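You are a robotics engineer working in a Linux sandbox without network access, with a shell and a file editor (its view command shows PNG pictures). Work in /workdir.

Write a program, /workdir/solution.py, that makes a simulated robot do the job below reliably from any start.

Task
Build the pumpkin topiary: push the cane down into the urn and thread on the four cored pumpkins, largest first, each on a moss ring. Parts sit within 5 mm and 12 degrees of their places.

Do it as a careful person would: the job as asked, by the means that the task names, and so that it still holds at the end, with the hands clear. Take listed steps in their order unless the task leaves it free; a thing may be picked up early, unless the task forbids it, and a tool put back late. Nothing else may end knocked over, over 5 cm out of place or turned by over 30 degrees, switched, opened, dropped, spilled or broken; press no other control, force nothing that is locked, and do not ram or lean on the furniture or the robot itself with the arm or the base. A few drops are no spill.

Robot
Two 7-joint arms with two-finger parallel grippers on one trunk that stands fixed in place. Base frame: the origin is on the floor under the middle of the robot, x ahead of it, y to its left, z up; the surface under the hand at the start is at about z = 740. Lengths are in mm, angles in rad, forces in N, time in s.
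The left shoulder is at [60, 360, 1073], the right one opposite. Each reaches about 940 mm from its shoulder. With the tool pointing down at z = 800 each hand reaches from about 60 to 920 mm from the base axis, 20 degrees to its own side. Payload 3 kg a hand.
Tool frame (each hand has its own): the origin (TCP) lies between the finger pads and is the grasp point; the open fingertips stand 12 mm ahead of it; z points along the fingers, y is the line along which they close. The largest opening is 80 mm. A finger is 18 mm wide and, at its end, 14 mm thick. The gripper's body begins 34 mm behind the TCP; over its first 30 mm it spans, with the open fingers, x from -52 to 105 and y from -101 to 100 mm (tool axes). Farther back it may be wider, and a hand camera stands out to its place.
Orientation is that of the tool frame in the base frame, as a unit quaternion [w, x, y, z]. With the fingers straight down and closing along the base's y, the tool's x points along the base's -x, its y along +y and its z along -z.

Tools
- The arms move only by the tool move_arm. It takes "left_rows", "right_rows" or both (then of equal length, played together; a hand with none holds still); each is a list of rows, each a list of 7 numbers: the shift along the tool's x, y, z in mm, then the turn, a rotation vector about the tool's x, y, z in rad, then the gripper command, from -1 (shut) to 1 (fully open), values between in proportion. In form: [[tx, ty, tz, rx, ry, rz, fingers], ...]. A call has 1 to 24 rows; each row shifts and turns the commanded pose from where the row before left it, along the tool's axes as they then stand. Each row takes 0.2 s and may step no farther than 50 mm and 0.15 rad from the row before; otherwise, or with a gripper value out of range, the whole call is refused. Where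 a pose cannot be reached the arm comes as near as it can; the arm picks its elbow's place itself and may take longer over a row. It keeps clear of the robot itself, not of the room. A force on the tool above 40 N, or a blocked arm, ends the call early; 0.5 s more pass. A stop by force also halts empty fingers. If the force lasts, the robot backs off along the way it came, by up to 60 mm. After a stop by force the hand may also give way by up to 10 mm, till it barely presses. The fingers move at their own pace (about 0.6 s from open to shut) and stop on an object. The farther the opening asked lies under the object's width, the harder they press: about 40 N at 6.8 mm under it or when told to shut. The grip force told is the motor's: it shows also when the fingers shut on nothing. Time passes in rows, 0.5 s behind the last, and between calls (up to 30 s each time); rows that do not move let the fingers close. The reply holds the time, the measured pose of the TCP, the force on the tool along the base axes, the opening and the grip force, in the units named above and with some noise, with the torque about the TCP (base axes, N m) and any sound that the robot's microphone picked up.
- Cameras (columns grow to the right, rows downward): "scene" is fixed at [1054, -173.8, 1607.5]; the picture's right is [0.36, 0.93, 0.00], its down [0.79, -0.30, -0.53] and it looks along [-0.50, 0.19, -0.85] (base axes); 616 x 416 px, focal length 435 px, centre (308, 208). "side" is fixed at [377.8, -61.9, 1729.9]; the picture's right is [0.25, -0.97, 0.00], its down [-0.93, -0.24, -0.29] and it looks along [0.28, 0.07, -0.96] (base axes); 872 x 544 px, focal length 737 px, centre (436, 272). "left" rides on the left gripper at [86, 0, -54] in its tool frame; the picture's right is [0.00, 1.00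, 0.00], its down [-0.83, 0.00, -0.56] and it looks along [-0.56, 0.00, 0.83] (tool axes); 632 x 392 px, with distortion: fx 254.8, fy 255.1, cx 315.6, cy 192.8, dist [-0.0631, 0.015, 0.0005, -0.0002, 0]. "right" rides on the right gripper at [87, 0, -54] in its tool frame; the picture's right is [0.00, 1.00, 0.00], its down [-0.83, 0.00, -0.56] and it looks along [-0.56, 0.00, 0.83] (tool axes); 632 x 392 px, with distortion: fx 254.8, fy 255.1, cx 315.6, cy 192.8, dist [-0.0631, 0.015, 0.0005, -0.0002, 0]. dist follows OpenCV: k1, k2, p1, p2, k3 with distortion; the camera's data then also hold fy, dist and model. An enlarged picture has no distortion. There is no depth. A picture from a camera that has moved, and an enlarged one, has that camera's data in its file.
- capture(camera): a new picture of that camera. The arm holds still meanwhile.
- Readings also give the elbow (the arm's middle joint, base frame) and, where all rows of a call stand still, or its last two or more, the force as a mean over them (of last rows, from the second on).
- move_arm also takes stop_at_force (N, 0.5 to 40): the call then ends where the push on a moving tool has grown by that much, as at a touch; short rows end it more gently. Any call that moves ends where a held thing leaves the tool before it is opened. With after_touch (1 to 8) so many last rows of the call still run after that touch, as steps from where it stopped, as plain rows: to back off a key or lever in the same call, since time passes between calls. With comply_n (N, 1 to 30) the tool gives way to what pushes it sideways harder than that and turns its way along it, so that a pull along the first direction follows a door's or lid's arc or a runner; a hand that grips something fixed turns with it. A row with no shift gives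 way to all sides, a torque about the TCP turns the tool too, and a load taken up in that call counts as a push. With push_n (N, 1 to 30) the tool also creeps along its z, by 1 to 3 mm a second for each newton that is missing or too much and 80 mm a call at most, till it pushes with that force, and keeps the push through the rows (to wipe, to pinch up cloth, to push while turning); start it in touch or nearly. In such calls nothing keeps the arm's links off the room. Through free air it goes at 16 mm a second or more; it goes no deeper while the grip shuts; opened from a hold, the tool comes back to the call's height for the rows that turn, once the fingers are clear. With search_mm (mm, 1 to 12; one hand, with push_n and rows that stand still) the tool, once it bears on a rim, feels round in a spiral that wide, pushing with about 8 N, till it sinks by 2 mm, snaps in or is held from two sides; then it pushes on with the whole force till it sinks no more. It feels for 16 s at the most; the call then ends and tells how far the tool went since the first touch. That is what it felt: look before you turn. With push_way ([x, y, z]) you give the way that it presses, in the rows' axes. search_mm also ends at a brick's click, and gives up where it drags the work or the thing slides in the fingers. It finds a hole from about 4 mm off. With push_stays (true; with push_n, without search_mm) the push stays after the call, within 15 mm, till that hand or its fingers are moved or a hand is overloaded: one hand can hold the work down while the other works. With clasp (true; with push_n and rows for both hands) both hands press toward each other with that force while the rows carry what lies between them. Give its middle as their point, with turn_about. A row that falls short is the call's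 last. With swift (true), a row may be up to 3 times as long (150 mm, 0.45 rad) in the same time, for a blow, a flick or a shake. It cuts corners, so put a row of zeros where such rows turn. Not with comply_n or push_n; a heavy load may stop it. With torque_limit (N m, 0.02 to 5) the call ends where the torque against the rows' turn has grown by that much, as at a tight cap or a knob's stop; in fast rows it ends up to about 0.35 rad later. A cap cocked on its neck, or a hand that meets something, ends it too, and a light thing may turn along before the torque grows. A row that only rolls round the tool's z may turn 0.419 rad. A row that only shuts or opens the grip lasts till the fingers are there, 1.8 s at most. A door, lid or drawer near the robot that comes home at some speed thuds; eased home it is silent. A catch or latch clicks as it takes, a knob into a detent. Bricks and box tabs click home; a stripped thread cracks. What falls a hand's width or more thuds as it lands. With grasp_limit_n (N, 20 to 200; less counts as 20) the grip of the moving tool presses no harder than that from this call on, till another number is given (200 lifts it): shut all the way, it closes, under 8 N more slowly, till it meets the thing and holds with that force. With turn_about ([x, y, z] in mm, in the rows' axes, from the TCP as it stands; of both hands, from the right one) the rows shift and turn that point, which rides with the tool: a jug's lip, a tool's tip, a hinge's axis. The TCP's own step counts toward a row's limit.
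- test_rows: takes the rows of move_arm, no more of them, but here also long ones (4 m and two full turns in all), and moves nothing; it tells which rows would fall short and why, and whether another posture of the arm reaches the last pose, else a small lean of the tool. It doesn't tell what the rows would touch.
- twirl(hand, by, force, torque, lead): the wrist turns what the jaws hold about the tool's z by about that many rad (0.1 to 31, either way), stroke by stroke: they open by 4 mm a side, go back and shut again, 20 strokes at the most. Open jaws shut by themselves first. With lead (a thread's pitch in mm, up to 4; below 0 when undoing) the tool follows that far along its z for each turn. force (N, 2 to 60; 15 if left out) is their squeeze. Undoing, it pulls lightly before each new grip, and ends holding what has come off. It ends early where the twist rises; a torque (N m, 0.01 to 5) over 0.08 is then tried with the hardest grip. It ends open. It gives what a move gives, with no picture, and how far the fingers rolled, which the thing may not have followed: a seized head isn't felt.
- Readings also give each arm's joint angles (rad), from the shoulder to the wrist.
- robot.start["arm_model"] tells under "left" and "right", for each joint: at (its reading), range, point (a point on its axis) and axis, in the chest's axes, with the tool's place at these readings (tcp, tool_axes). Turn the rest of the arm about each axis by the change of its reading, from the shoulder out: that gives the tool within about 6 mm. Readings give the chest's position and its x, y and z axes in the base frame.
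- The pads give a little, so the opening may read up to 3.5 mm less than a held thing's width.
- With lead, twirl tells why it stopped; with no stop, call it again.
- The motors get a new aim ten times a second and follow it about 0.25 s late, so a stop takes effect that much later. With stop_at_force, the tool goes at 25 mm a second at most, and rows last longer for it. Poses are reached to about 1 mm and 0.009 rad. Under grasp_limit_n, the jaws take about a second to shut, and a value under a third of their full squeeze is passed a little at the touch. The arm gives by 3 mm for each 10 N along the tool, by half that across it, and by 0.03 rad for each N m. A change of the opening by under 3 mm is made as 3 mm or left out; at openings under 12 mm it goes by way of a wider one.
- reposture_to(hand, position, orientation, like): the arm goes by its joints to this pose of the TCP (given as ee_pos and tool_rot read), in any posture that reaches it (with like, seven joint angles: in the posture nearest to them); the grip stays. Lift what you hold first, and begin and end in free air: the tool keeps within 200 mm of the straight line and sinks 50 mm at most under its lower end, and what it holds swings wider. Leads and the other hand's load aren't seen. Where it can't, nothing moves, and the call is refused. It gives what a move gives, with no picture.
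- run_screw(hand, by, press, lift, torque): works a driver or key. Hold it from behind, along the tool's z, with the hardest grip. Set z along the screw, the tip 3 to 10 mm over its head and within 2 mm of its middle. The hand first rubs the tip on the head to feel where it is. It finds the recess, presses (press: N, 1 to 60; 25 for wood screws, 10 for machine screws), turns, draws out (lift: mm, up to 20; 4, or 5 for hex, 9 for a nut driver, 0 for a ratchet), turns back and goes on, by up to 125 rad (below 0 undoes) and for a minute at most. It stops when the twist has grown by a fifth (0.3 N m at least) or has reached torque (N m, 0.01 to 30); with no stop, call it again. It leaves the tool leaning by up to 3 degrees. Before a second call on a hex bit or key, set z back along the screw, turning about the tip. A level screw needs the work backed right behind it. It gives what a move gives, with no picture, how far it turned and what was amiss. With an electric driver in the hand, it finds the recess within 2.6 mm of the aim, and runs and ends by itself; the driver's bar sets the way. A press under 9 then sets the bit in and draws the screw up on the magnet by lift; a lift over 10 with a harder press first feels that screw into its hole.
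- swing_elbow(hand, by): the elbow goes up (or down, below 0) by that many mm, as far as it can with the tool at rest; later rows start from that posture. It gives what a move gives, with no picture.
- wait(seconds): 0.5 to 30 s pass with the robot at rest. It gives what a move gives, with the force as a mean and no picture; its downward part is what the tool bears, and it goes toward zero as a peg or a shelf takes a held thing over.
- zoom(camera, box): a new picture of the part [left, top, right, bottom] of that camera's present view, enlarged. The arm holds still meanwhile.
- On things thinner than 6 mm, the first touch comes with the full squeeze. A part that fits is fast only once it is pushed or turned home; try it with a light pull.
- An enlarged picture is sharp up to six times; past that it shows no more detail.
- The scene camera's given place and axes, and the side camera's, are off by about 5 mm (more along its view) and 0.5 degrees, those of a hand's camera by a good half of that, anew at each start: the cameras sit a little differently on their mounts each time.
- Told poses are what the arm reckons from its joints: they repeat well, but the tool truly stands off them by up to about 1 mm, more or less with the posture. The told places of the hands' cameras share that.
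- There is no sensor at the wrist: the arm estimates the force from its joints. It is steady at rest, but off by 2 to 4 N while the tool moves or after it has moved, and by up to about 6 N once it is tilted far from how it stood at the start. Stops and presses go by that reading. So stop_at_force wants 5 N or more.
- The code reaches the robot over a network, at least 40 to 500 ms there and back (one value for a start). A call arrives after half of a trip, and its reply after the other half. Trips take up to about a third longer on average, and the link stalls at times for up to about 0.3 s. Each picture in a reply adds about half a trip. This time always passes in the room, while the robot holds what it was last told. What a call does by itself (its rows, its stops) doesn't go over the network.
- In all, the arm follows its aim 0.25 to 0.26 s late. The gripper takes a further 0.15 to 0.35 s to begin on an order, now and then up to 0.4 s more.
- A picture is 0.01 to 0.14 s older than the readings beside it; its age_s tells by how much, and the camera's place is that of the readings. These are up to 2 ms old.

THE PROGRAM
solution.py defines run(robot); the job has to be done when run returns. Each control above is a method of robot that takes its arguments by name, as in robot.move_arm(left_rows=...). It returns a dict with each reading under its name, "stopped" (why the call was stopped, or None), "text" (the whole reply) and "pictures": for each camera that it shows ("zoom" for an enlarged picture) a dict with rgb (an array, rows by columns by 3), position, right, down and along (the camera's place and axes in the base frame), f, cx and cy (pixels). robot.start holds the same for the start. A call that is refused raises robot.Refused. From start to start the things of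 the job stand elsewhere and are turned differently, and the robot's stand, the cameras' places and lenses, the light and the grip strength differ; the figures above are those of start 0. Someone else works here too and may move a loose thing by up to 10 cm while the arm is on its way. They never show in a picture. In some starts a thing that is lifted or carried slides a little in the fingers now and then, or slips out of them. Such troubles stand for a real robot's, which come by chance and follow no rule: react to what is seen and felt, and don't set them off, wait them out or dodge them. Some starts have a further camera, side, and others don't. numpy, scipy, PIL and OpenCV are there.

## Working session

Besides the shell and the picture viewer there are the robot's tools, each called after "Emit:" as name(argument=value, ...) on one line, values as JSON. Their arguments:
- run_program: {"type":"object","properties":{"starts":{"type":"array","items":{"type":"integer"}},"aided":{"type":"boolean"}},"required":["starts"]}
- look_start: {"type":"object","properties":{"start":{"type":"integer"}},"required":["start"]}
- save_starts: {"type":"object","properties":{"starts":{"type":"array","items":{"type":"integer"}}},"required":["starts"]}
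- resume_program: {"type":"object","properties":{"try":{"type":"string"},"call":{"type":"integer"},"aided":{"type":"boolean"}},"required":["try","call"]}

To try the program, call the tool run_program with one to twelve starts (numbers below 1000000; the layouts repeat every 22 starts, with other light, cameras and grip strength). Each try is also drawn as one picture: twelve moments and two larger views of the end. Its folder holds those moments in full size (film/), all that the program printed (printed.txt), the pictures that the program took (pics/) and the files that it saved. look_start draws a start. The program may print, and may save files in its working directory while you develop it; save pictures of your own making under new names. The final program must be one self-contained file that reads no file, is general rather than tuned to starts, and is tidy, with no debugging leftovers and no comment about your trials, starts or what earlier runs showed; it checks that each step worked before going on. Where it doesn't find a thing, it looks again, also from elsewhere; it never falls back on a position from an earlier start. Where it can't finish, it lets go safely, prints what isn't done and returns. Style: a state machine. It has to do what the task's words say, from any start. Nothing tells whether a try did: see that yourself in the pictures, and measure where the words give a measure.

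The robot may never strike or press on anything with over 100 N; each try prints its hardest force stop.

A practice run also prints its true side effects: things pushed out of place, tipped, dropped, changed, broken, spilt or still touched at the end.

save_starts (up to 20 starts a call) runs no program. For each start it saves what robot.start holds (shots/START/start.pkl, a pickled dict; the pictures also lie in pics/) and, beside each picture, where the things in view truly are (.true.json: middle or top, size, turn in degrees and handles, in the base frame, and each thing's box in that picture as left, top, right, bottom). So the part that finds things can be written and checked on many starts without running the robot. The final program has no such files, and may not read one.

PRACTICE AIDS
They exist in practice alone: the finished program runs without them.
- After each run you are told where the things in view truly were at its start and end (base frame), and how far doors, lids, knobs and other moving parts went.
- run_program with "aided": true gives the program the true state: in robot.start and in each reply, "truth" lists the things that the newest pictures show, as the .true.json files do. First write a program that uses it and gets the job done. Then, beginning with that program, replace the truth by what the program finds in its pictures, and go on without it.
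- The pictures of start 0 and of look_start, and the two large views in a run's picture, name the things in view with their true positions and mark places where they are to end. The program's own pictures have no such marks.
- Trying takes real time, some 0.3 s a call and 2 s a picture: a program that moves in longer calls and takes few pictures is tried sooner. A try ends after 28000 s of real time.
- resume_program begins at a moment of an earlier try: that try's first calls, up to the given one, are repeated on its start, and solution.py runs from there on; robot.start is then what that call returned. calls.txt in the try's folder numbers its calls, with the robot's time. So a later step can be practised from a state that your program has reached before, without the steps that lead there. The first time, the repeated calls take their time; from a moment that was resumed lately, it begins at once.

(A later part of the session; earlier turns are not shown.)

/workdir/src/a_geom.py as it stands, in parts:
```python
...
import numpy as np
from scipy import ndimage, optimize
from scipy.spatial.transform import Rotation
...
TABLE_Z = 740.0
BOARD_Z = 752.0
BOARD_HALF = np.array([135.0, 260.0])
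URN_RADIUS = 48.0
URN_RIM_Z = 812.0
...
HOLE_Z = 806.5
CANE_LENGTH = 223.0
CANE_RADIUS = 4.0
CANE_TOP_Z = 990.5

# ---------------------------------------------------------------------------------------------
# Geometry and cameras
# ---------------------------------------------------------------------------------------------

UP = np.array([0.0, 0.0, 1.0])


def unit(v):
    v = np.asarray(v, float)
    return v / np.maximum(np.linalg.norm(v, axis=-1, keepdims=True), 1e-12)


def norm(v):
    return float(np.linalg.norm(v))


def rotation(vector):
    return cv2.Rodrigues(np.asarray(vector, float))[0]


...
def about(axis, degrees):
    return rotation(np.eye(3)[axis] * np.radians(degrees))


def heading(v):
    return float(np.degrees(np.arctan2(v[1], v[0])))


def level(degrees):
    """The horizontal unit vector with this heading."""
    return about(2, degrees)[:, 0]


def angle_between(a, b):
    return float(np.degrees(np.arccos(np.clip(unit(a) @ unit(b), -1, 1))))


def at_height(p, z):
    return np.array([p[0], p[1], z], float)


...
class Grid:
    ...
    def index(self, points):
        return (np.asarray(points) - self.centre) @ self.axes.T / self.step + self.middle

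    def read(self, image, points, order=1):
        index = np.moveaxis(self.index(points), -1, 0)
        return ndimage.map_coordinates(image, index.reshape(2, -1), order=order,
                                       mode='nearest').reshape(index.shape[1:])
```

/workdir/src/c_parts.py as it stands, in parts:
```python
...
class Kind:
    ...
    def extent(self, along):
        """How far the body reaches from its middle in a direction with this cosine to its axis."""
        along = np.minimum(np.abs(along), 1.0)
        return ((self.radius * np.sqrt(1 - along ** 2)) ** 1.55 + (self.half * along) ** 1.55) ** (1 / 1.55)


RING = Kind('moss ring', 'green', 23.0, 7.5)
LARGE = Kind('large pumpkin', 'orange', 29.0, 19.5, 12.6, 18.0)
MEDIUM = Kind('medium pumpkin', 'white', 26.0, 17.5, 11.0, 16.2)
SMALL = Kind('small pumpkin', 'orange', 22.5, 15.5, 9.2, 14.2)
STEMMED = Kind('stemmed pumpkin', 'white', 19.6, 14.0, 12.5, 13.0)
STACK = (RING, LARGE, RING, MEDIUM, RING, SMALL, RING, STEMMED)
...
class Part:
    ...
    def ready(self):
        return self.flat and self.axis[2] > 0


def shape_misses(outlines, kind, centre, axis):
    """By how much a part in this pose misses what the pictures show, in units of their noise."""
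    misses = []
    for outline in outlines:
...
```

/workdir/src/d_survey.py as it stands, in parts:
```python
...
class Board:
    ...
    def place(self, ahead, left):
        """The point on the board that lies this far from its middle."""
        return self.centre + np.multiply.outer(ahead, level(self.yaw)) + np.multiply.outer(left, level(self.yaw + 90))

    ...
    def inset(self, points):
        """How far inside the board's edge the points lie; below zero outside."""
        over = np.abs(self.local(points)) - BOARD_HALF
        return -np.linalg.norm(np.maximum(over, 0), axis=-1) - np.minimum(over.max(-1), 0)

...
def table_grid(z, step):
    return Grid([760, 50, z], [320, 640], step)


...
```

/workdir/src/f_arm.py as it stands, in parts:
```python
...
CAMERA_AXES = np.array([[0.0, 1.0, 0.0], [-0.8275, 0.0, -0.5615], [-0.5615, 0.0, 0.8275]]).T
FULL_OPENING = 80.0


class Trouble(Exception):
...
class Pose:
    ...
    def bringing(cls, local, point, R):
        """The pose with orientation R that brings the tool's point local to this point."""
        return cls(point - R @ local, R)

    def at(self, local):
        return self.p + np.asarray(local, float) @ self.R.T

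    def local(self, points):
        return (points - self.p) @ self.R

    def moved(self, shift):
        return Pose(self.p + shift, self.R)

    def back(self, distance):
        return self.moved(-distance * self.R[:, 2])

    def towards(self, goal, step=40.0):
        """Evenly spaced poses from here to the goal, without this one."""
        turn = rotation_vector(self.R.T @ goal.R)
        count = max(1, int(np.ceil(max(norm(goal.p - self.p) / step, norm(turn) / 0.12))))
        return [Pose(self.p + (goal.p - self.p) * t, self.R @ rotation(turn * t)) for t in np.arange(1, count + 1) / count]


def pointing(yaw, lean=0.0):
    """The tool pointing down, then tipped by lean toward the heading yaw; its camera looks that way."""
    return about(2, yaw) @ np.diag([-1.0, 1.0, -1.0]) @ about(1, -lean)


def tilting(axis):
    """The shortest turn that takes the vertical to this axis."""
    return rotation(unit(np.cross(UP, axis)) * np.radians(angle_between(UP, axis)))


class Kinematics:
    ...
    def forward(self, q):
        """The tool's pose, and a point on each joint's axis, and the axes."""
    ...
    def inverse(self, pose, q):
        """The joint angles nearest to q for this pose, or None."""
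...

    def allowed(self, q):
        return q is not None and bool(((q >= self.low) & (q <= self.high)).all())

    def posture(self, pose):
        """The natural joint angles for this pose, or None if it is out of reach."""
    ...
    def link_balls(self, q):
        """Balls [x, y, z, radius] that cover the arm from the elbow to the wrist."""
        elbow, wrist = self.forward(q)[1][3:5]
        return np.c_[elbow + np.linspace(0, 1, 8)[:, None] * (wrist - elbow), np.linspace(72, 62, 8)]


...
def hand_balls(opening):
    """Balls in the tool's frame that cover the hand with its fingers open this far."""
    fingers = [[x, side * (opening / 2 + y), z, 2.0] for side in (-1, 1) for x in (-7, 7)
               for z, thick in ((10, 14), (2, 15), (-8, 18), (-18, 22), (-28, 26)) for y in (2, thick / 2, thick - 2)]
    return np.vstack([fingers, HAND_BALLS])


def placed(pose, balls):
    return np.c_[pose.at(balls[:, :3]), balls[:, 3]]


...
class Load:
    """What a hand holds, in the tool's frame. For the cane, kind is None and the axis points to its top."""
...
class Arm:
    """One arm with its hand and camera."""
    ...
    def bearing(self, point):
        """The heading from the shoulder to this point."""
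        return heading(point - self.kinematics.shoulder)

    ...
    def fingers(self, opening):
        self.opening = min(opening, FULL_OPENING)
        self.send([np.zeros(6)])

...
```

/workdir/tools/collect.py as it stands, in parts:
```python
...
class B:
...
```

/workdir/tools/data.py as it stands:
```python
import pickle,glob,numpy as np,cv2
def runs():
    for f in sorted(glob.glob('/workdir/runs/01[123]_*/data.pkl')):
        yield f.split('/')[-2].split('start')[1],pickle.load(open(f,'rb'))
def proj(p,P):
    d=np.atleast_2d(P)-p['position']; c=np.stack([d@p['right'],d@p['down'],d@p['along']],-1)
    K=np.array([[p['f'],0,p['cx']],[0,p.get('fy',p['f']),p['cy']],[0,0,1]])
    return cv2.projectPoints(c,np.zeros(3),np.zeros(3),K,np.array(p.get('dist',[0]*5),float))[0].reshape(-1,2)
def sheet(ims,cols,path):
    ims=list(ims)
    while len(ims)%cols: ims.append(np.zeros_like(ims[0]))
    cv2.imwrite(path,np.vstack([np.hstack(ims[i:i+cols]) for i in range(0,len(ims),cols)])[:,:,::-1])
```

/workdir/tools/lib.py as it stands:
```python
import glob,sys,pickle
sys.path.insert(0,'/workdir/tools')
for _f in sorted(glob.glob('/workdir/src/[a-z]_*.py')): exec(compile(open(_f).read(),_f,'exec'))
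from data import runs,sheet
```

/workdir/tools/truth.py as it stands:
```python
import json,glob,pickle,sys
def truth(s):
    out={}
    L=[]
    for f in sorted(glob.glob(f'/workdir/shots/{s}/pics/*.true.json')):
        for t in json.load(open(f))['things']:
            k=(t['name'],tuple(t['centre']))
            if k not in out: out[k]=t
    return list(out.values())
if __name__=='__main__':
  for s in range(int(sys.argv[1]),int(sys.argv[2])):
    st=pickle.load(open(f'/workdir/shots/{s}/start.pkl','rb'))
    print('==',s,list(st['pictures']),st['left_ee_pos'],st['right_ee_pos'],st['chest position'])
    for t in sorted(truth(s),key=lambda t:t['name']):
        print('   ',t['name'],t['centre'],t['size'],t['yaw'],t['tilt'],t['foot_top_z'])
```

```bash
cd /workdir; cat > src/g_plan.py <<'E'
# ---------------------------------------------------------------------------------------------
# What stands where, and ways round it
# ---------------------------------------------------------------------------------------------

class Scene:
    """What is known of the things on the table, and the room they take."""

    def __init__(self):
        self.grid = table_grid(BOARD_Z, 2.0)
        self.ground = np.full(self.grid.shape, URN_RIM_Z + 20)
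        self.board = None
        self.hole = None          # the middle of the urn's hole
        self.lying = None         # the cane's ends while it lies loose
        self.standing = False     # the cane stands in the urn
        self.stacked = 0          # how many parts are on the cane
        self.parts = []           # the loose parts

    def set_ground(self, heights):
        """Takes these heights beside the board, and adds the board with the cane's two rests."""
        ahead, left = np.moveaxis(self.board.local(self.grid.points), -1, 0)
        self.ground = np.where(self.board.inset(self.grid.points) > -2, BOARD_Z, heights)
        self.ground[(np.abs(ahead - REST_AHEAD) < 19) & (np.abs(np.abs(left) - REST_LEFT) < 9)] = REST_Z + 2

    def seat(self, index):
        """Where the middle of this part of the stack belongs."""
        return at_height(self.hole, SEAT_Z[index])

    def posts(self, skip=()):
        """The things as upright cylinders [x, y, radius, top, room to leave round it]."""
        posts = [[*part.centre[:2], part.kind.radius + 1, part.top, 2] for part in self.parts if part not in skip]
        if self.hole is not None:
            posts.append([*self.hole[:2], URN_RADIUS, URN_RIM_Z, 5])
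        if self.lying is not None and 'cane' not in skip:
            posts += [[x, y, 8, z + CANE_RADIUS, 2] for x, y, z in np.linspace(*self.lying, 16)]
        if self.standing and 'stack' not in skip:
            posts.append([*self.hole[:2], 12, CANE_TOP_Z, 8])
            posts += [[*self.hole[:2], kind.radius + 4, z + kind.half + 10, 8] for kind, z in zip(STACK[:self.stacked], SEAT_Z)]
        return np.array(posts).reshape(-1, 5)

    def room(self, balls, skip=()):
        """The room to spare round these balls; below zero they come too near something."""
        centres, radii = balls[:, :3], balls[:, 3]
        room = (centres[:, 2] - radii - self.grid.read(self.ground, centres, 0)).min() - 1.5
        posts = self.posts(skip)
        if len(posts):
            aside = spatial.distance.cdist(centres[:, :2], posts[:, :2]) - posts[:, 2]
            above = centres[:, 2:] - posts[:, 3]
            gap = np.hypot(np.maximum(aside, 0), np.maximum(above, 0)) + np.minimum(np.maximum(aside, above), 0)
            room = min(room, (gap - radii[:, None] - posts[:, 4]).min())
        if self.board is not None:
            left = centres[:, 1] - self.board.centre[1]
            bench = np.hypot(np.maximum(BENCH_LEFT - left, 0), np.maximum(self.board.centre[0] - 40 - centres[:, 0], 0))
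            room = min(room, (left - WALL_LEFT - radii).min(), (bench - radii).min())
        return room

    def in_sight(self, eye, target, skip=()):
        """Whether nothing tall stands between the eye and the target."""
        line = target + np.linspace(0.15, 0.9, 16)[:, None] * (eye - target)
        return self.room(np.c_[line, np.full(16, 8.0)], skip) > 0


@dataclass
class Grasp:
    arm: Arm
    pose: Pose
    opening: float
    load: Load

    @property
    def approach(self):
        return self.pose.back(70)


class Planner:
    """Finds reachable poses and paths that keep the arms clear of the things and of each other."""

    def __init__(self, scene, arms):
        self.scene, self.arms = scene, arms

    def other(self, arm):
        return self.arms[1 - self.arms.index(arm)]

    def nearest_first(self, point):
        return sorted(self.arms, key=lambda arm: norm(point - arm.kinematics.shoulder))

    def room(self, arm, poses, balls, skip=()):
        """The least room to spare at these poses; far below zero if one is out of reach."""
        room = np.inf
        for pose in poses:
            room = min(room, self.scene.room(placed(pose, balls), skip))
            if room < 0:
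                return room
        for pose in poses:
            q = arm.kinematics.posture(pose)
            if q is None:
                return -np.inf
            room = min(room, self.scene.room(arm.kinematics.link_balls(q), skip))
        return room

    def route(self, arm, goal):
        """Poses that take the arm to the goal, over whatever is in the way; or None."""
        kinematics, start, other = arm.kinematics, arm.pose, self.other(arm)
        balls, last = arm.balls(), kinematics.posture(goal)
        obstacle = np.vstack([placed(other.pose, other.balls()), other.kinematics.link_balls(other.joints)])
        if last is None:
            return None

        def room(pose, q):
            body = np.vstack([placed(pose, balls), kinematics.link_balls(q)])
            apart = spatial.distance.cdist(body[:, :3], obstacle[:, :3]) - body[:, 3:] - obstacle[:, 3]
            return min(self.scene.room(body), apart.min() - 15)

        def raised(pose, z):
            inward = -level(arm.bearing(pose.p))
            options = (Pose(at_height(pose.p, z) + inward * pull, pose.R) for pull in range(0, 161, 20))
            return pose if z <= pose.p[2] else next((p for p in options if kinematics.posture(p) is not None), pose)

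        def clear(path):
            q = arm.joints
            for pose in path:
                q = kinematics.inverse(pose, q)
                wanted = min([12] + [spare - 1 + 0.15 * norm(pose.p - end.p) for end, spare in ends])
                if not kinematics.allowed(q, 0.07) or room(pose, q) < wanted:
                    return False
            return True

        ends = [(start, room(start, arm.joints)), (goal, room(goal, last))]
        if ends[1][1] < 0:
            return None
        step = 30.0 if arm.load else 40.0
        for z in (0, 900, 980, 1060, 1130):
            a, b = raised(start, z), raised(goal, z)
            count = int(max(norm(b.p - a.p) / step, np.abs(last - arm.joints).max() / 0.11)) + 1
            across = [Pose(a.p + (b.p - a.p) * t, kinematics.forward(arm.joints + (last - arm.joints) * t)[0].R)
                      for t in np.arange(1, count) / count] + [b]
            up = [] if a is start else start.towards(a, step) + [a]
            down = [] if b is goal else [b] + b.towards(goal, step)
            if clear(up + across + down):
                return up + across + down
        return None

    def best(self, options, enough=6):
        """Of (cost, maker) pairs, what the cheapest maker gives; less room counts as cost.

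        A maker gives (room, thing). Only the cheapest few that have room are compared.
        """
        found = []
        for cost, make in sorted(options, key=lambda option: option[0]):
            room, thing = make()
            if room >= 0:
                found.append((cost + max(0.0, 6 - room) / 4, thing))
                if len(found) == enough:
                    break
        return min(found, key=lambda pair: pair[0])[1] if found else None

    def fit_grasp(self, arm, R, point, width, axis, kind, depths, skip):
        """The deepest grasp with orientation R at this point, and its room beside the fingers."""
        for depth in depths:
            for opening in (width + 16, width + 9):
                pose = Pose.bringing(np.array([0, 0, depth]), point, R)
                balls = hand_balls(min(opening, FULL_OPENING))
                room = self.room(arm, [pose, pose.back(25), pose.back(70)], balls, skip)
                if room >= 0:
                    spare = self.scene.room(placed(pose.moved(6 * UP), balls), skip) - (width + 16 - opening) / 2
                    return max(spare, 0), Grasp(arm, pose, opening, Load(kind, pose.local(point), axis @ R))
                if room == -np.inf:
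                    return room, None
        return room, None

    def part_grasp(self, part, useful, leans=(0, 12, 24, -15, 36, -30, -45)):
        """The best grasp of a ring or pumpkin among those for which useful(arm, lean) holds."""
        top = part.axis if part.axis[2] >= 0 else -part.axis
        options = []
        for arm in self.arms:
            far = norm(part.centre - arm.kinematics.shoulder) / 300
            for lean in leans:
                for turn in range(-180, 180, 15):
                    R = tilting(top) @ pointing(arm.bearing(part.centre) + turn, lean)
                    slant = angle_between(R[:, 2], -UP)

                    def make(arm=arm, lean=lean, R=R):
                        if not useful(arm, lean):
                            return -np.inf, None
                        return self.fit_grasp(arm, R, part.centre, 2 * part.kind.radius, part.axis, part.kind,
                                              (2.0, 4.5, 7.0, 8.5), [part])
                    if slant < 52:
                        options.append((far + abs(turn) / 100 + abs(lean) / 30 + slant / 40, make))
        return self.best(options)

    def threading(self, arm, lean):
        """An orientation in which this arm can thread a part that it holds at this lean, or None."""
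        top = at_height(self.scene.hole, CANE_TOP_Z)
        for turn in (0, 20, -20, 45, -45, 90, -90):
            R = pointing(arm.bearing(top) + turn, lean)
            poses = [Pose.bringing(TIP_VIEW, top, R), Pose(top + 45 * UP, R), Pose(top - 30 * UP, R)]
            poses.append(poses[1].moved(12 * level(arm.bearing(top))))
            if self.room(arm, poses, hand_balls(FULL_OPENING), ['stack']) > 0:
                return R
        return None

    def setting_down(self, arm, load, near):
        """The pose that sets the load down level at a free spot from which it is easy to thread."""
        scene, builder = self.scene, self.nearest_first(self.scene.hole)[0]
        posts, balls = scene.posts(), hand_balls(2 * load.kind.radius + 14)
        top = load.axis if load.axis[2] <= 0 else -load.axis
        lean = np.degrees(np.arctan2(-top[0], -top[2]))
        options = []
        for ahead in range(-95, 96, 19):
            for left in range(-210, 211, 21):
                spot = scene.board.place(ahead, left) + load.kind.half * UP
                free = (np.linalg.norm(posts[:, :2] - spot[:2], axis=1) - posts[:, 2]).min() - load.kind.radius
                free = min(free, np.hypot(ahead - REST_AHEAD, abs(left) - REST_LEFT) - 20 - load.kind.radius)
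                stretch = norm((spot - builder.kinematics.shoulder)[:2])
                cost = (norm(spot - near) / 300 + max(0, 35 - free) / 12 + max(0, stretch - 720) / 25
                        + max(0, 135 - norm((spot - scene.hole)[:2])) / 20 + max(0, 60 - scene.board.inset(spot)) / 30)
                for turn in (0, 45, -45, 90, -90, 180) if free > 10 else ():
                    pose = Pose.bringing(load.centre, spot, pointing(arm.bearing(spot) + turn, lean))
                    options.append((cost + abs(turn) / 100,
                                    lambda pose=pose: (self.room(arm, [pose.moved(3 * UP), pose.moved(60 * UP)], balls), pose)))
        return self.best(options, enough=1)

    def cane_grasp(self, ends):
        """The best grasp of the lying cane, a little above its middle, by an arm that can insert it."""
        options = []
        for rank, arm in enumerate(self.nearest_first(self.scene.hole)):
            for top in (unit(ends[1] - ends[0]), unit(ends[0] - ends[1])):
                for roll in (0, 12, -12, 22, -22, 32, -32):
                    for shift in (18, 0, 36):
                        down = rotation(top * np.radians(roll)) @ unit(top[2] * top - UP)

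                        def make(arm=arm, top=top, shift=shift, R=np.c_[top, np.cross(down, top), down]):
                            room, grasp = self.fit_grasp(arm, R, ends.mean(0) + shift * top, 2 * CANE_RADIUS, top, None,
                                                         (1.0, 4.0, 7.0, 10.0), ['cane'])
                            if grasp is None:
                                return room, None
                            grasp.load.centre[0] -= shift
                            return room if self.inserting(arm, grasp.load) is not None else -np.inf, grasp
                        options.append((2 * rank + abs(roll) / 25 + abs(shift - 18) / 30, make))
        return self.best(options)

    def inserting(self, arm, load):
        """An orientation in which this arm can hold the cane upright over the urn and in it, or None."""
        foot = load.centre - load.axis * CANE_LENGTH / 2
        lean = -np.degrees(np.arctan2(load.axis[0], -load.axis[2]))
        for inward in (70, 55, 85, 40, 100):
            R = pointing(180 - arm.outward * inward, lean)
            poses = [Pose.bringing(foot, at_height(self.scene.hole, z), R) for z in (CANE_TOP_Z - CANE_LENGTH, URN_RIM_Z + 30)]
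            if self.room(arm, poses + [poses[0].back(60)], hand_balls(40), ['cane']) > 0:
                return R
        return None


E
python3 - <<'E'
p='/workdir/src/a_geom.py'; s=open(p).read()
s=s.replace("from scipy import ndimage, optimize","from scipy import ndimage, optimize, spatial")
s=s.replace("CANE_TOP_Z = 990.5\n","""CANE_TOP_Z = 990.5
SEAT_Z = (815.0, 842.0, 868.5, 893.0, 918.0, 941.0, 963.0, 984.5)

# From the board's middle: the cane's rests, the wall on the right and the bench on the left.
REST_AHEAD, REST_LEFT, REST_Z = -100.0, 62.0, 768.0
WALL_LEFT = -605.0
BENCH_LEFT = 520.0
""")
open(p,'w').write(s)
p='/workdir/src/c_parts.py'; s=open(p).read()
s=s.replace('''        return self.flat and self.axis[2] > 0
''','''        return self.flat and self.axis[2] > 0

    @property
    def top(self):
        return self.centre[2] + self.kind.extent(self.axis[2]) + (10 if self.kind is STEMMED else 2)
''')
open(p,'w').write(s)
p='/workdir/src/f_arm.py'; s=open(p).read()
s=s.replace('''    def allowed(self, q):
        return q is not None and bool(((q >= self.low) & (q <= self.high)).all())''','''    def allowed(self, q, slack=0.0):
        return q is not None and bool(((q >= self.low - slack) & (q <= self.high + slack)).all())''')
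s=s.replace("FULL_OPENING = 80.0\n","FULL_OPENING = 80.0\nTIP_VIEW = np.array([12.0, 0.0, 95.0])  # in the tool's frame: in the camera's sight, past any held part\n")
open(p,'w').write(s)
E
cat > /tmp/a.py <<'E'
exec(open('/workdir/tools/lib.py').read())
from truth import truth
import time,functools,types
np.set_printoptions(precision=0,suppress=True,linewidth=200)
K=dict(mo=RING,la=LARGE,sm=SMALL,me=MEDIUM,st=STEMMED)
for s in range(22):
    T=truth(s if s!=16 else 38); st=pickle.load(open(f'/workdir/shots/{s}/start.pkl','rb')); robot=types.SimpleNamespace(start=st)
    arms=[Arm(robot,h,dict(st)) for h in('left','right')]; S=Scene(); P=Planner(S,arms)
    b=[t for t in T if 'board' in t['name']][0]; S.board=B=Board(at_height(b['centre'],BOARD_Z),b['yaw']+90)
    L=B.local(S.grid.points); dd=100-np.hypot(L[...,0]-255,L[...,1]*.9)
    S.set_ground(np.where(dd>0,TABLE_Z+np.minimum(28+.7*dd,85),np.where((abs(L[...,0]-50)<115)&(abs(L[...,1]+405)<95),782,TABLE_Z)))
    S.hole=at_height([t for t in T if 'urn' in t['name']][0]['centre'],HOLE_Z)
    c=np.array([t for t in T if 'cane' in t['name']][0]['centre']); S.lying=np.array([c-level(B.yaw+90)*111.5,c+level(B.yaw+90)*111.5])
    for t in T:
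        if t['name'][:2] in K:
            c=np.array(t['centre'],float); l=B.local(c); o=np.abs(l)-BOARD_HALF; i=o.argmax(); d=np.zeros(3); d[i]=np.sign(l[i]); d=about(2,B.yaw)@d
            a=np.radians(t['tilt']); k=K[t['name'][:2]]; ax=UP*np.cos(a)+d*np.sin(a)
            S.parts.append(Part(k,c-(5*ax if k is STEMMED else 0),ax,t['tilt'] in(0,180)))
    t0=time.time(); g=P.cane_grasp(S.lying)
    if g is None: print(s,'NO CANE',end=' ')
    else:
        R=P.inserting(g.arm,g.load); q=g.arm.kinematics.posture(Pose.bringing(g.load.centre,at_height(S.hole,879),R))
        print(s,'cane',g.arm.side[0],g.load.centre,round(angle_between(g.pose.R[:,2],-UP)),round(heading(R[:,2])),'elb',g.arm.kinematics.forward(q)[1][3],round(B.centre[1]-620),end=' | ')
    S.lying=None; S.standing=True
    th=functools.cache(lambda arm,lean:P.threading(arm,lean) is not None)
    for i,k in enumerate(STACK):
        S.stacked=i; p=[p for p in S.parts if p.kind is k][0]
        g=P.part_grasp(p,th) if p.ready or k is RING else None; tag='D'
        if g is None:
            g=P.part_grasp(p,lambda a,l:True); tag='R'
            if g is not None:
                S.parts.remove(p); sd=P.setting_down(g.arm,g.load,p.centre)
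                if sd is None: tag='R-NOSPOT'; S.parts.append(p)
                else:
                    p=Part(k,sd.at(g.load.centre),UP,True); S.parts.append(p)
                    if P.part_grasp(p,th) is None: tag='R-NOTHREAD'
        S.parts.remove(p)
        if g is None: print(k.name[:2],'NONE',p.centre,end=' ')
        else: print(f'{k.name[:2]}:{tag}{g.arm.side[0]}{np.degrees(np.arctan2(-g.load.axis[0],abs(g.load.axis[2]))):.0f}/{g.load.centre[2]:.0f}',end=' ')
    print(round(time.time()-t0,1))
E
python3 /tmp/a.py
```

```text
0 cane r [-18.   0.   7.] 22 70 elb [ 349. -412. 1216.] -632 | mo:Dl-0/7 la:Dr-0/2 mo:Dr-0/7 me:Rl-15/5 mo:Dr-0/7 sm NONE [830. -25. 767.] mo:Dr-0/7 st:Dr12/2 2.4
1 cane r [-18.   0.  10.] 0 70 elb [ 368. -430. 1157.] -679 | mo:Dr12/8 la:Dr12/2 mo:Dr12/8 me:Rl-0/2 mo NONE [ 894. -285.  757.] sm:Dl36/4 mo:Dr12/9 st:Dr12/7 1.5
2 cane r [-18.   0.   4.] 12 70 elb [ 355. -426. 1196.] -680 | mo:Dr-0/7 la:Dr-0/2 mo:Dr-0/7 me:Rl-15/4 mo:Dr-0/7 sm:Rl-15/4 mo:Dl12/8 st NONE [830.   8. 766.] 1.9
3 cane l [-36.   0.   1.] 0 -100 elb [ 381.  408. 1109.] -518 | mo:Dl-0/7 la:Dl-0/2 mo:Dl-0/7 me:Rl-15/2 mo:R-NOSPOTr-45/4 sm:Dl-0/2 mo:Rr12/8 st:Dl-0/2 3.0
4 cane r [-18.   0.   7.] 22 70 elb [ 359. -422. 1188.] -678 | mo:Dr-0/7 la:Dr-0/2 mo:Dr-0/7 me:Dl12/2 mo:Dr-15/7 sm:Dl12/2 mo NONE [661. -81. 759.] st:Dr-0/2 1.7
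5 cane l [-18.   0.   7.] 12 -85 elb [ 349.  339. 1223.] -580 | mo:Dl-0/7 la:Dr-0/2 mo:Dl-0/7 me:Dl-0/2 mo:Dr12/8 sm:Dl-0/2 mo:Dr-0/7 st:Dl-0/2 1.0
6 cane l [-18.  -0.   4.] 12 -100 elb [ 383.  354. 1123.] -580 | mo:Dl-0/7 la:Dr12/2 mo:Dl-0/7 me:Dl-0/2 mo NONE [771. -46. 759.] sm:Dl-0/2 mo:R-NOSPOTr-45/5 st:Rr-15/5 2.9
7 cane r [-18.  -0.   7.] 12 70 elb [ 343. -422. 1223.] -668 | mo:Dl12/8 la:Dr-0/2 mo:Dr-0/9 me:Rl-15/2 mo NONE [811.   4. 759.] sm:Dl12/2 mo:Dr-0/7 st:Dl12/2 2.1
8 cane l [0. 0. 1.] 0 -100 elb [ 387.  355. 1071.] -530 | mo:Dl12/8 la:Dr24/2 mo:Dl12/8 me:Rl-15/2 mo:Dl24/7 sm:Dl12/2 mo:Dl12/9 st:Dl12/2 1.8
9 cane l [-18.   0.   7.] 12 -100 elb [ 368.  372. 1181.] -530 | mo:Dl-0/7 la:Dr12/2 mo:Dl-0/7 me:Rl-15/2 mo:Dl-0/8 sm NONE [817.  53. 767.] mo:Dl-0/7 st:Dl-0/2 3.0
10 cane l [-18.   0.   4.] 12 -100 elb [ 377.  377. 1151.] -529 | mo:Dl12/8 la:Dl12/2 mo:Dl-0/7 me:Rl-45/2 mo:Dl-0/7 sm:Dl-0/2 mo:Rr12/8 st:Dr24/2 2.5
11 cane l [-18.  -0.   4.] 12 -100 elb [ 373.  379. 1162.] -530 | mo:Dl-0/7 la:Dr12/2 mo:Dl-0/7 me:Dl-0/2 mo:Dl-15/7 sm:Dl-0/2 mo:R-NOSPOTr-45/2 st:Dl-0/4 2.0
12 cane r [-18.  -0.   4.] 12 70 elb [ 369. -407. 1167.] -639 | mo:Dl12/8 la:Dr12/2 mo:Dl12/8 me:Dl12/2 mo:Dl12/8 sm:Dl12/2 mo:Dr12/8 st:Dr12/2 1.2
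13 cane r [-18.   0.   1.] 0 70 elb [ 361. -441. 1170.] -680 | mo:Dr24/9 la:Dr12/2 mo:Dr12/8 me:Dl36/2 mo:Dr12/8 sm:Dr12/2 mo:Dr12/8 st:Dr12/2 1.0
14 cane l [-18.   0.   4.] 12 -100 elb [ 378.  383. 1144.] -508 | mo:Dl-0/7 la NONE [853. -90. 766.] mo:Dl-0/7 me:Dl-0/2 mo:Dl-0/7 sm:Dl-0/2 mo:Dl-0/7 st:Dr24/2 1.5
15 cane l [-18.  -0.   4.] 12 -100 elb [ 378.  381. 1143.] -516 | mo:Dl-0/7 la NONE [871. -77. 765.] mo:Dl-0/7 me:Dr24/2 mo:Dl12/8 sm:Dl-0/2 mo:Rr-0/7 st:Dl-0/2 3.0
16 cane r [-18.   0.   1.] 0 70 elb [ 358. -409. 1198.] -528 | mo:Dl-0/7 la:Dr12/2 mo:Dl-0/7 me:Dl-0/2 mo NONE [820.   8. 759.] sm:Dl-0/2 mo:Dr-0/7 st:Dr-0/2 1.9
17 cane l [-18.   0.   4.] 12 -100 elb [ 372.  403. 1160.] -459 | mo:Dl-0/7 la:Dr24/2 mo:Dl-0/7 me:Dl-0/2 mo:Dl-0/7 sm:Dl-0/2 mo:Dl12/8 st:Dl-0/2 1.7
18 cane r [-18.   0.   1.] 0 70 elb [ 348. -453. 1197.] -680 | mo:Dl36/8 la:Dr-0/2 mo:Dr-15/8 me:Dl36/8 mo:Dr36/9 sm:Rl-0/2 mo:Dr-15/7 st:Dr-0/2 2.3
19 cane r [ 0. -0.  4.] 12 70 elb [ 363. -424. 1178.] -668 | mo:Dl12/8 la:Dr-0/2 mo:Dr-0/7 me:Dr-0/2 mo:Dr-0/7 sm:Dl12/2 mo:Dr-0/7 st:Dr12/7 1.0
20 cane r [0. 0. 7.] 22 70 elb [ 340. -435. 1224.] -680 | mo:Dl12/8 la:Dr-0/2 mo:Dr-15/5 me:Dr-0/2 mo:Dr-0/7 sm:Rl-0/9 mo NONE [793. -56. 759.] st:Dl12/2 2.6
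21 cane r [-18.   0.   1.] 0 70 elb [ 371. -414. 1154.] -672 | mo:Rl-0/7 la:Dr12/2 mo:Dr12/8 me:Dl24/2 mo:Dr12/8 sm:Dl24/2 mo:Dr12/8 st:Dr12/2 1.6
```

```bash
cd /workdir; cp /tmp/a.py tools/plantest.py; cat > /tmp/b.py <<'E'
exec(open('/workdir/tools/lib.py').read())
import types
np.set_printoptions(precision=2,suppress=True,linewidth=200)
st=pickle.load(open(f'/workdir/shots/0/start.pkl','rb')); robot=types.SimpleNamespace(start=st)
for h in('left','right'):
    a=Arm(robot,h,dict(st)); k=a.kinematics; print(k.low,k.high)
    for inward in(40,55,70,85,100):
        R=pointing(180-a.outward*inward,-90); pose=Pose(np.array([750,70*a.outward,897.]),R)
        q=k.posture(pose); print(h,inward,q,None if q is None else k.forward(q)[1][3:5].ravel())
E
python3 /tmp/b.py
```

```text
[-2.76 -1.63 -2.76  0.75 -2.76 -0.46 -3.5 ] [2.76 1.63 2.76 2.94 2.76 3.   1.93]
left 40 None None
left 55 None None
left 70 None None
left 85 [-0.12  0.98  0.37  1.47  1.5   1.23  0.71] [ 366.08  368.37 1186.24  674.92  271.2   963.84]
left 100 [-0.11  1.14  0.37  1.19  1.24  1.45  0.89] [ 380.36  365.85 1135.66  718.66  285.75  952.81]
[-2.76 -1.63 -2.76  0.75 -2.76 -0.46 -3.5 ] [2.76 1.63 2.76 2.94 2.76 3.   1.93]
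right 40 None None
right 55 [-0.53  1.12  0.98  1.71  1.92  0.6   0.08] [ 356.92 -454.64 1169.98  624.9  -235.31  984.67]
right 70 [-0.4   1.02  0.76  1.65  1.58  0.83  0.48] [ 358.99 -423.76 1187.29  640.23 -250.31  974.95]
right 85 [-0.3   1.05  0.62  1.48  1.31  1.09  0.73] [ 368.24 -405.14 1170.38  673.41 -271.1   962.62]
right 100 [-0.2   1.18  0.52  1.19  1.1   1.38  0.91] [ 380.86 -383.36 1128.25  717.5  -285.94  950.92]
```

```bash
cd /workdir; ls -la . src tools; wc -l src/*
```

```text
.:
total 48
drwxr-xr-x  9 agent agent 4096 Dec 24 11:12 .
drwxr-xr-x 22 root  root  4096 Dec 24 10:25 ..
drwxr-xr-x  2 agent agent 4096 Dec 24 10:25 pics
drwxr-xr-x 24 agent agent 4096 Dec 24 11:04 runs
drwxr-xr-x 42 agent agent 4096 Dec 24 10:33 shots
-rw-r--r--  1 agent agent 8023 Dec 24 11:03 solution.py
drwxr-xr-x  2 agent agent 4096 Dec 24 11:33 src
drwxr-xr-x  3 agent agent 4096 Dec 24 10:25 start0
drwxr-xr-x  2 agent agent 4096 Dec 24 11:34 tools
drwxr-xr-x  2 agent agent 4096 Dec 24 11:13 view

src:
total 76
drwxr-xr-x 2 agent agent  4096 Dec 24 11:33 .
drwxr-xr-x 9 agent agent  4096 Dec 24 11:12 ..
-rw-r--r-- 1 agent agent  5440 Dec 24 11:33 a_geom.py
-rw-r--r-- 1 agent agent  1907 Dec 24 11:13 b_vision.py
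-rw-r--r-- 1 agent agent  9628 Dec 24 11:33 c_parts.py
-rw-r--r-- 1 agent agent  7122 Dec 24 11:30 d_survey.py
-rw-r--r-- 1 agent agent  4146 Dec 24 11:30 e_cane.py
-rw-r--r-- 1 agent agent 10865 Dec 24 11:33 f_arm.py
-rw-r--r-- 1 agent agent 13115 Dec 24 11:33 g_plan.py

tools:
total 56
drwxr-xr-x 2 agent agent 4096 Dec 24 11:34 .
drwxr-xr-x 9 agent agent 4096 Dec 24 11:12 ..
-rw-r--r-- 1 agent agent 3468 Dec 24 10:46 base.py
-rw-r--r-- 1 agent agent 8023 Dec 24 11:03 collect.py
-rw-r--r-- 1 agent agent  690 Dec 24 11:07 data.py
-rw-r--r-- 1 agent agent 1256 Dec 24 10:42 kin.py
-rw-r--r-- 1 agent agent  625 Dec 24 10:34 lay.py
-rw-r--r-- 1 agent agent  184 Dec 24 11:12 lib.py
-rw-r--r-- 1 agent agent  640 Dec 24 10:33 mont.py
-rw-r--r-- 1 agent agent 2526 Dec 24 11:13 mounts.pkl
-rw-r--r-- 1 agent agent 2726 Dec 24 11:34 plantest.py
-rw-r--r-- 1 agent agent  589 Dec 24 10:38 tile.py
-rw-r--r-- 1 agent agent  674 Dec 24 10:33 truth.py
  148 src/a_geom.py
   44 src/b_vision.py
  200 src/c_parts.py
  141 src/d_survey.py
   81 src/e_cane.py
  255 src/f_arm.py
  252 src/g_plan.py
 1121 total
```

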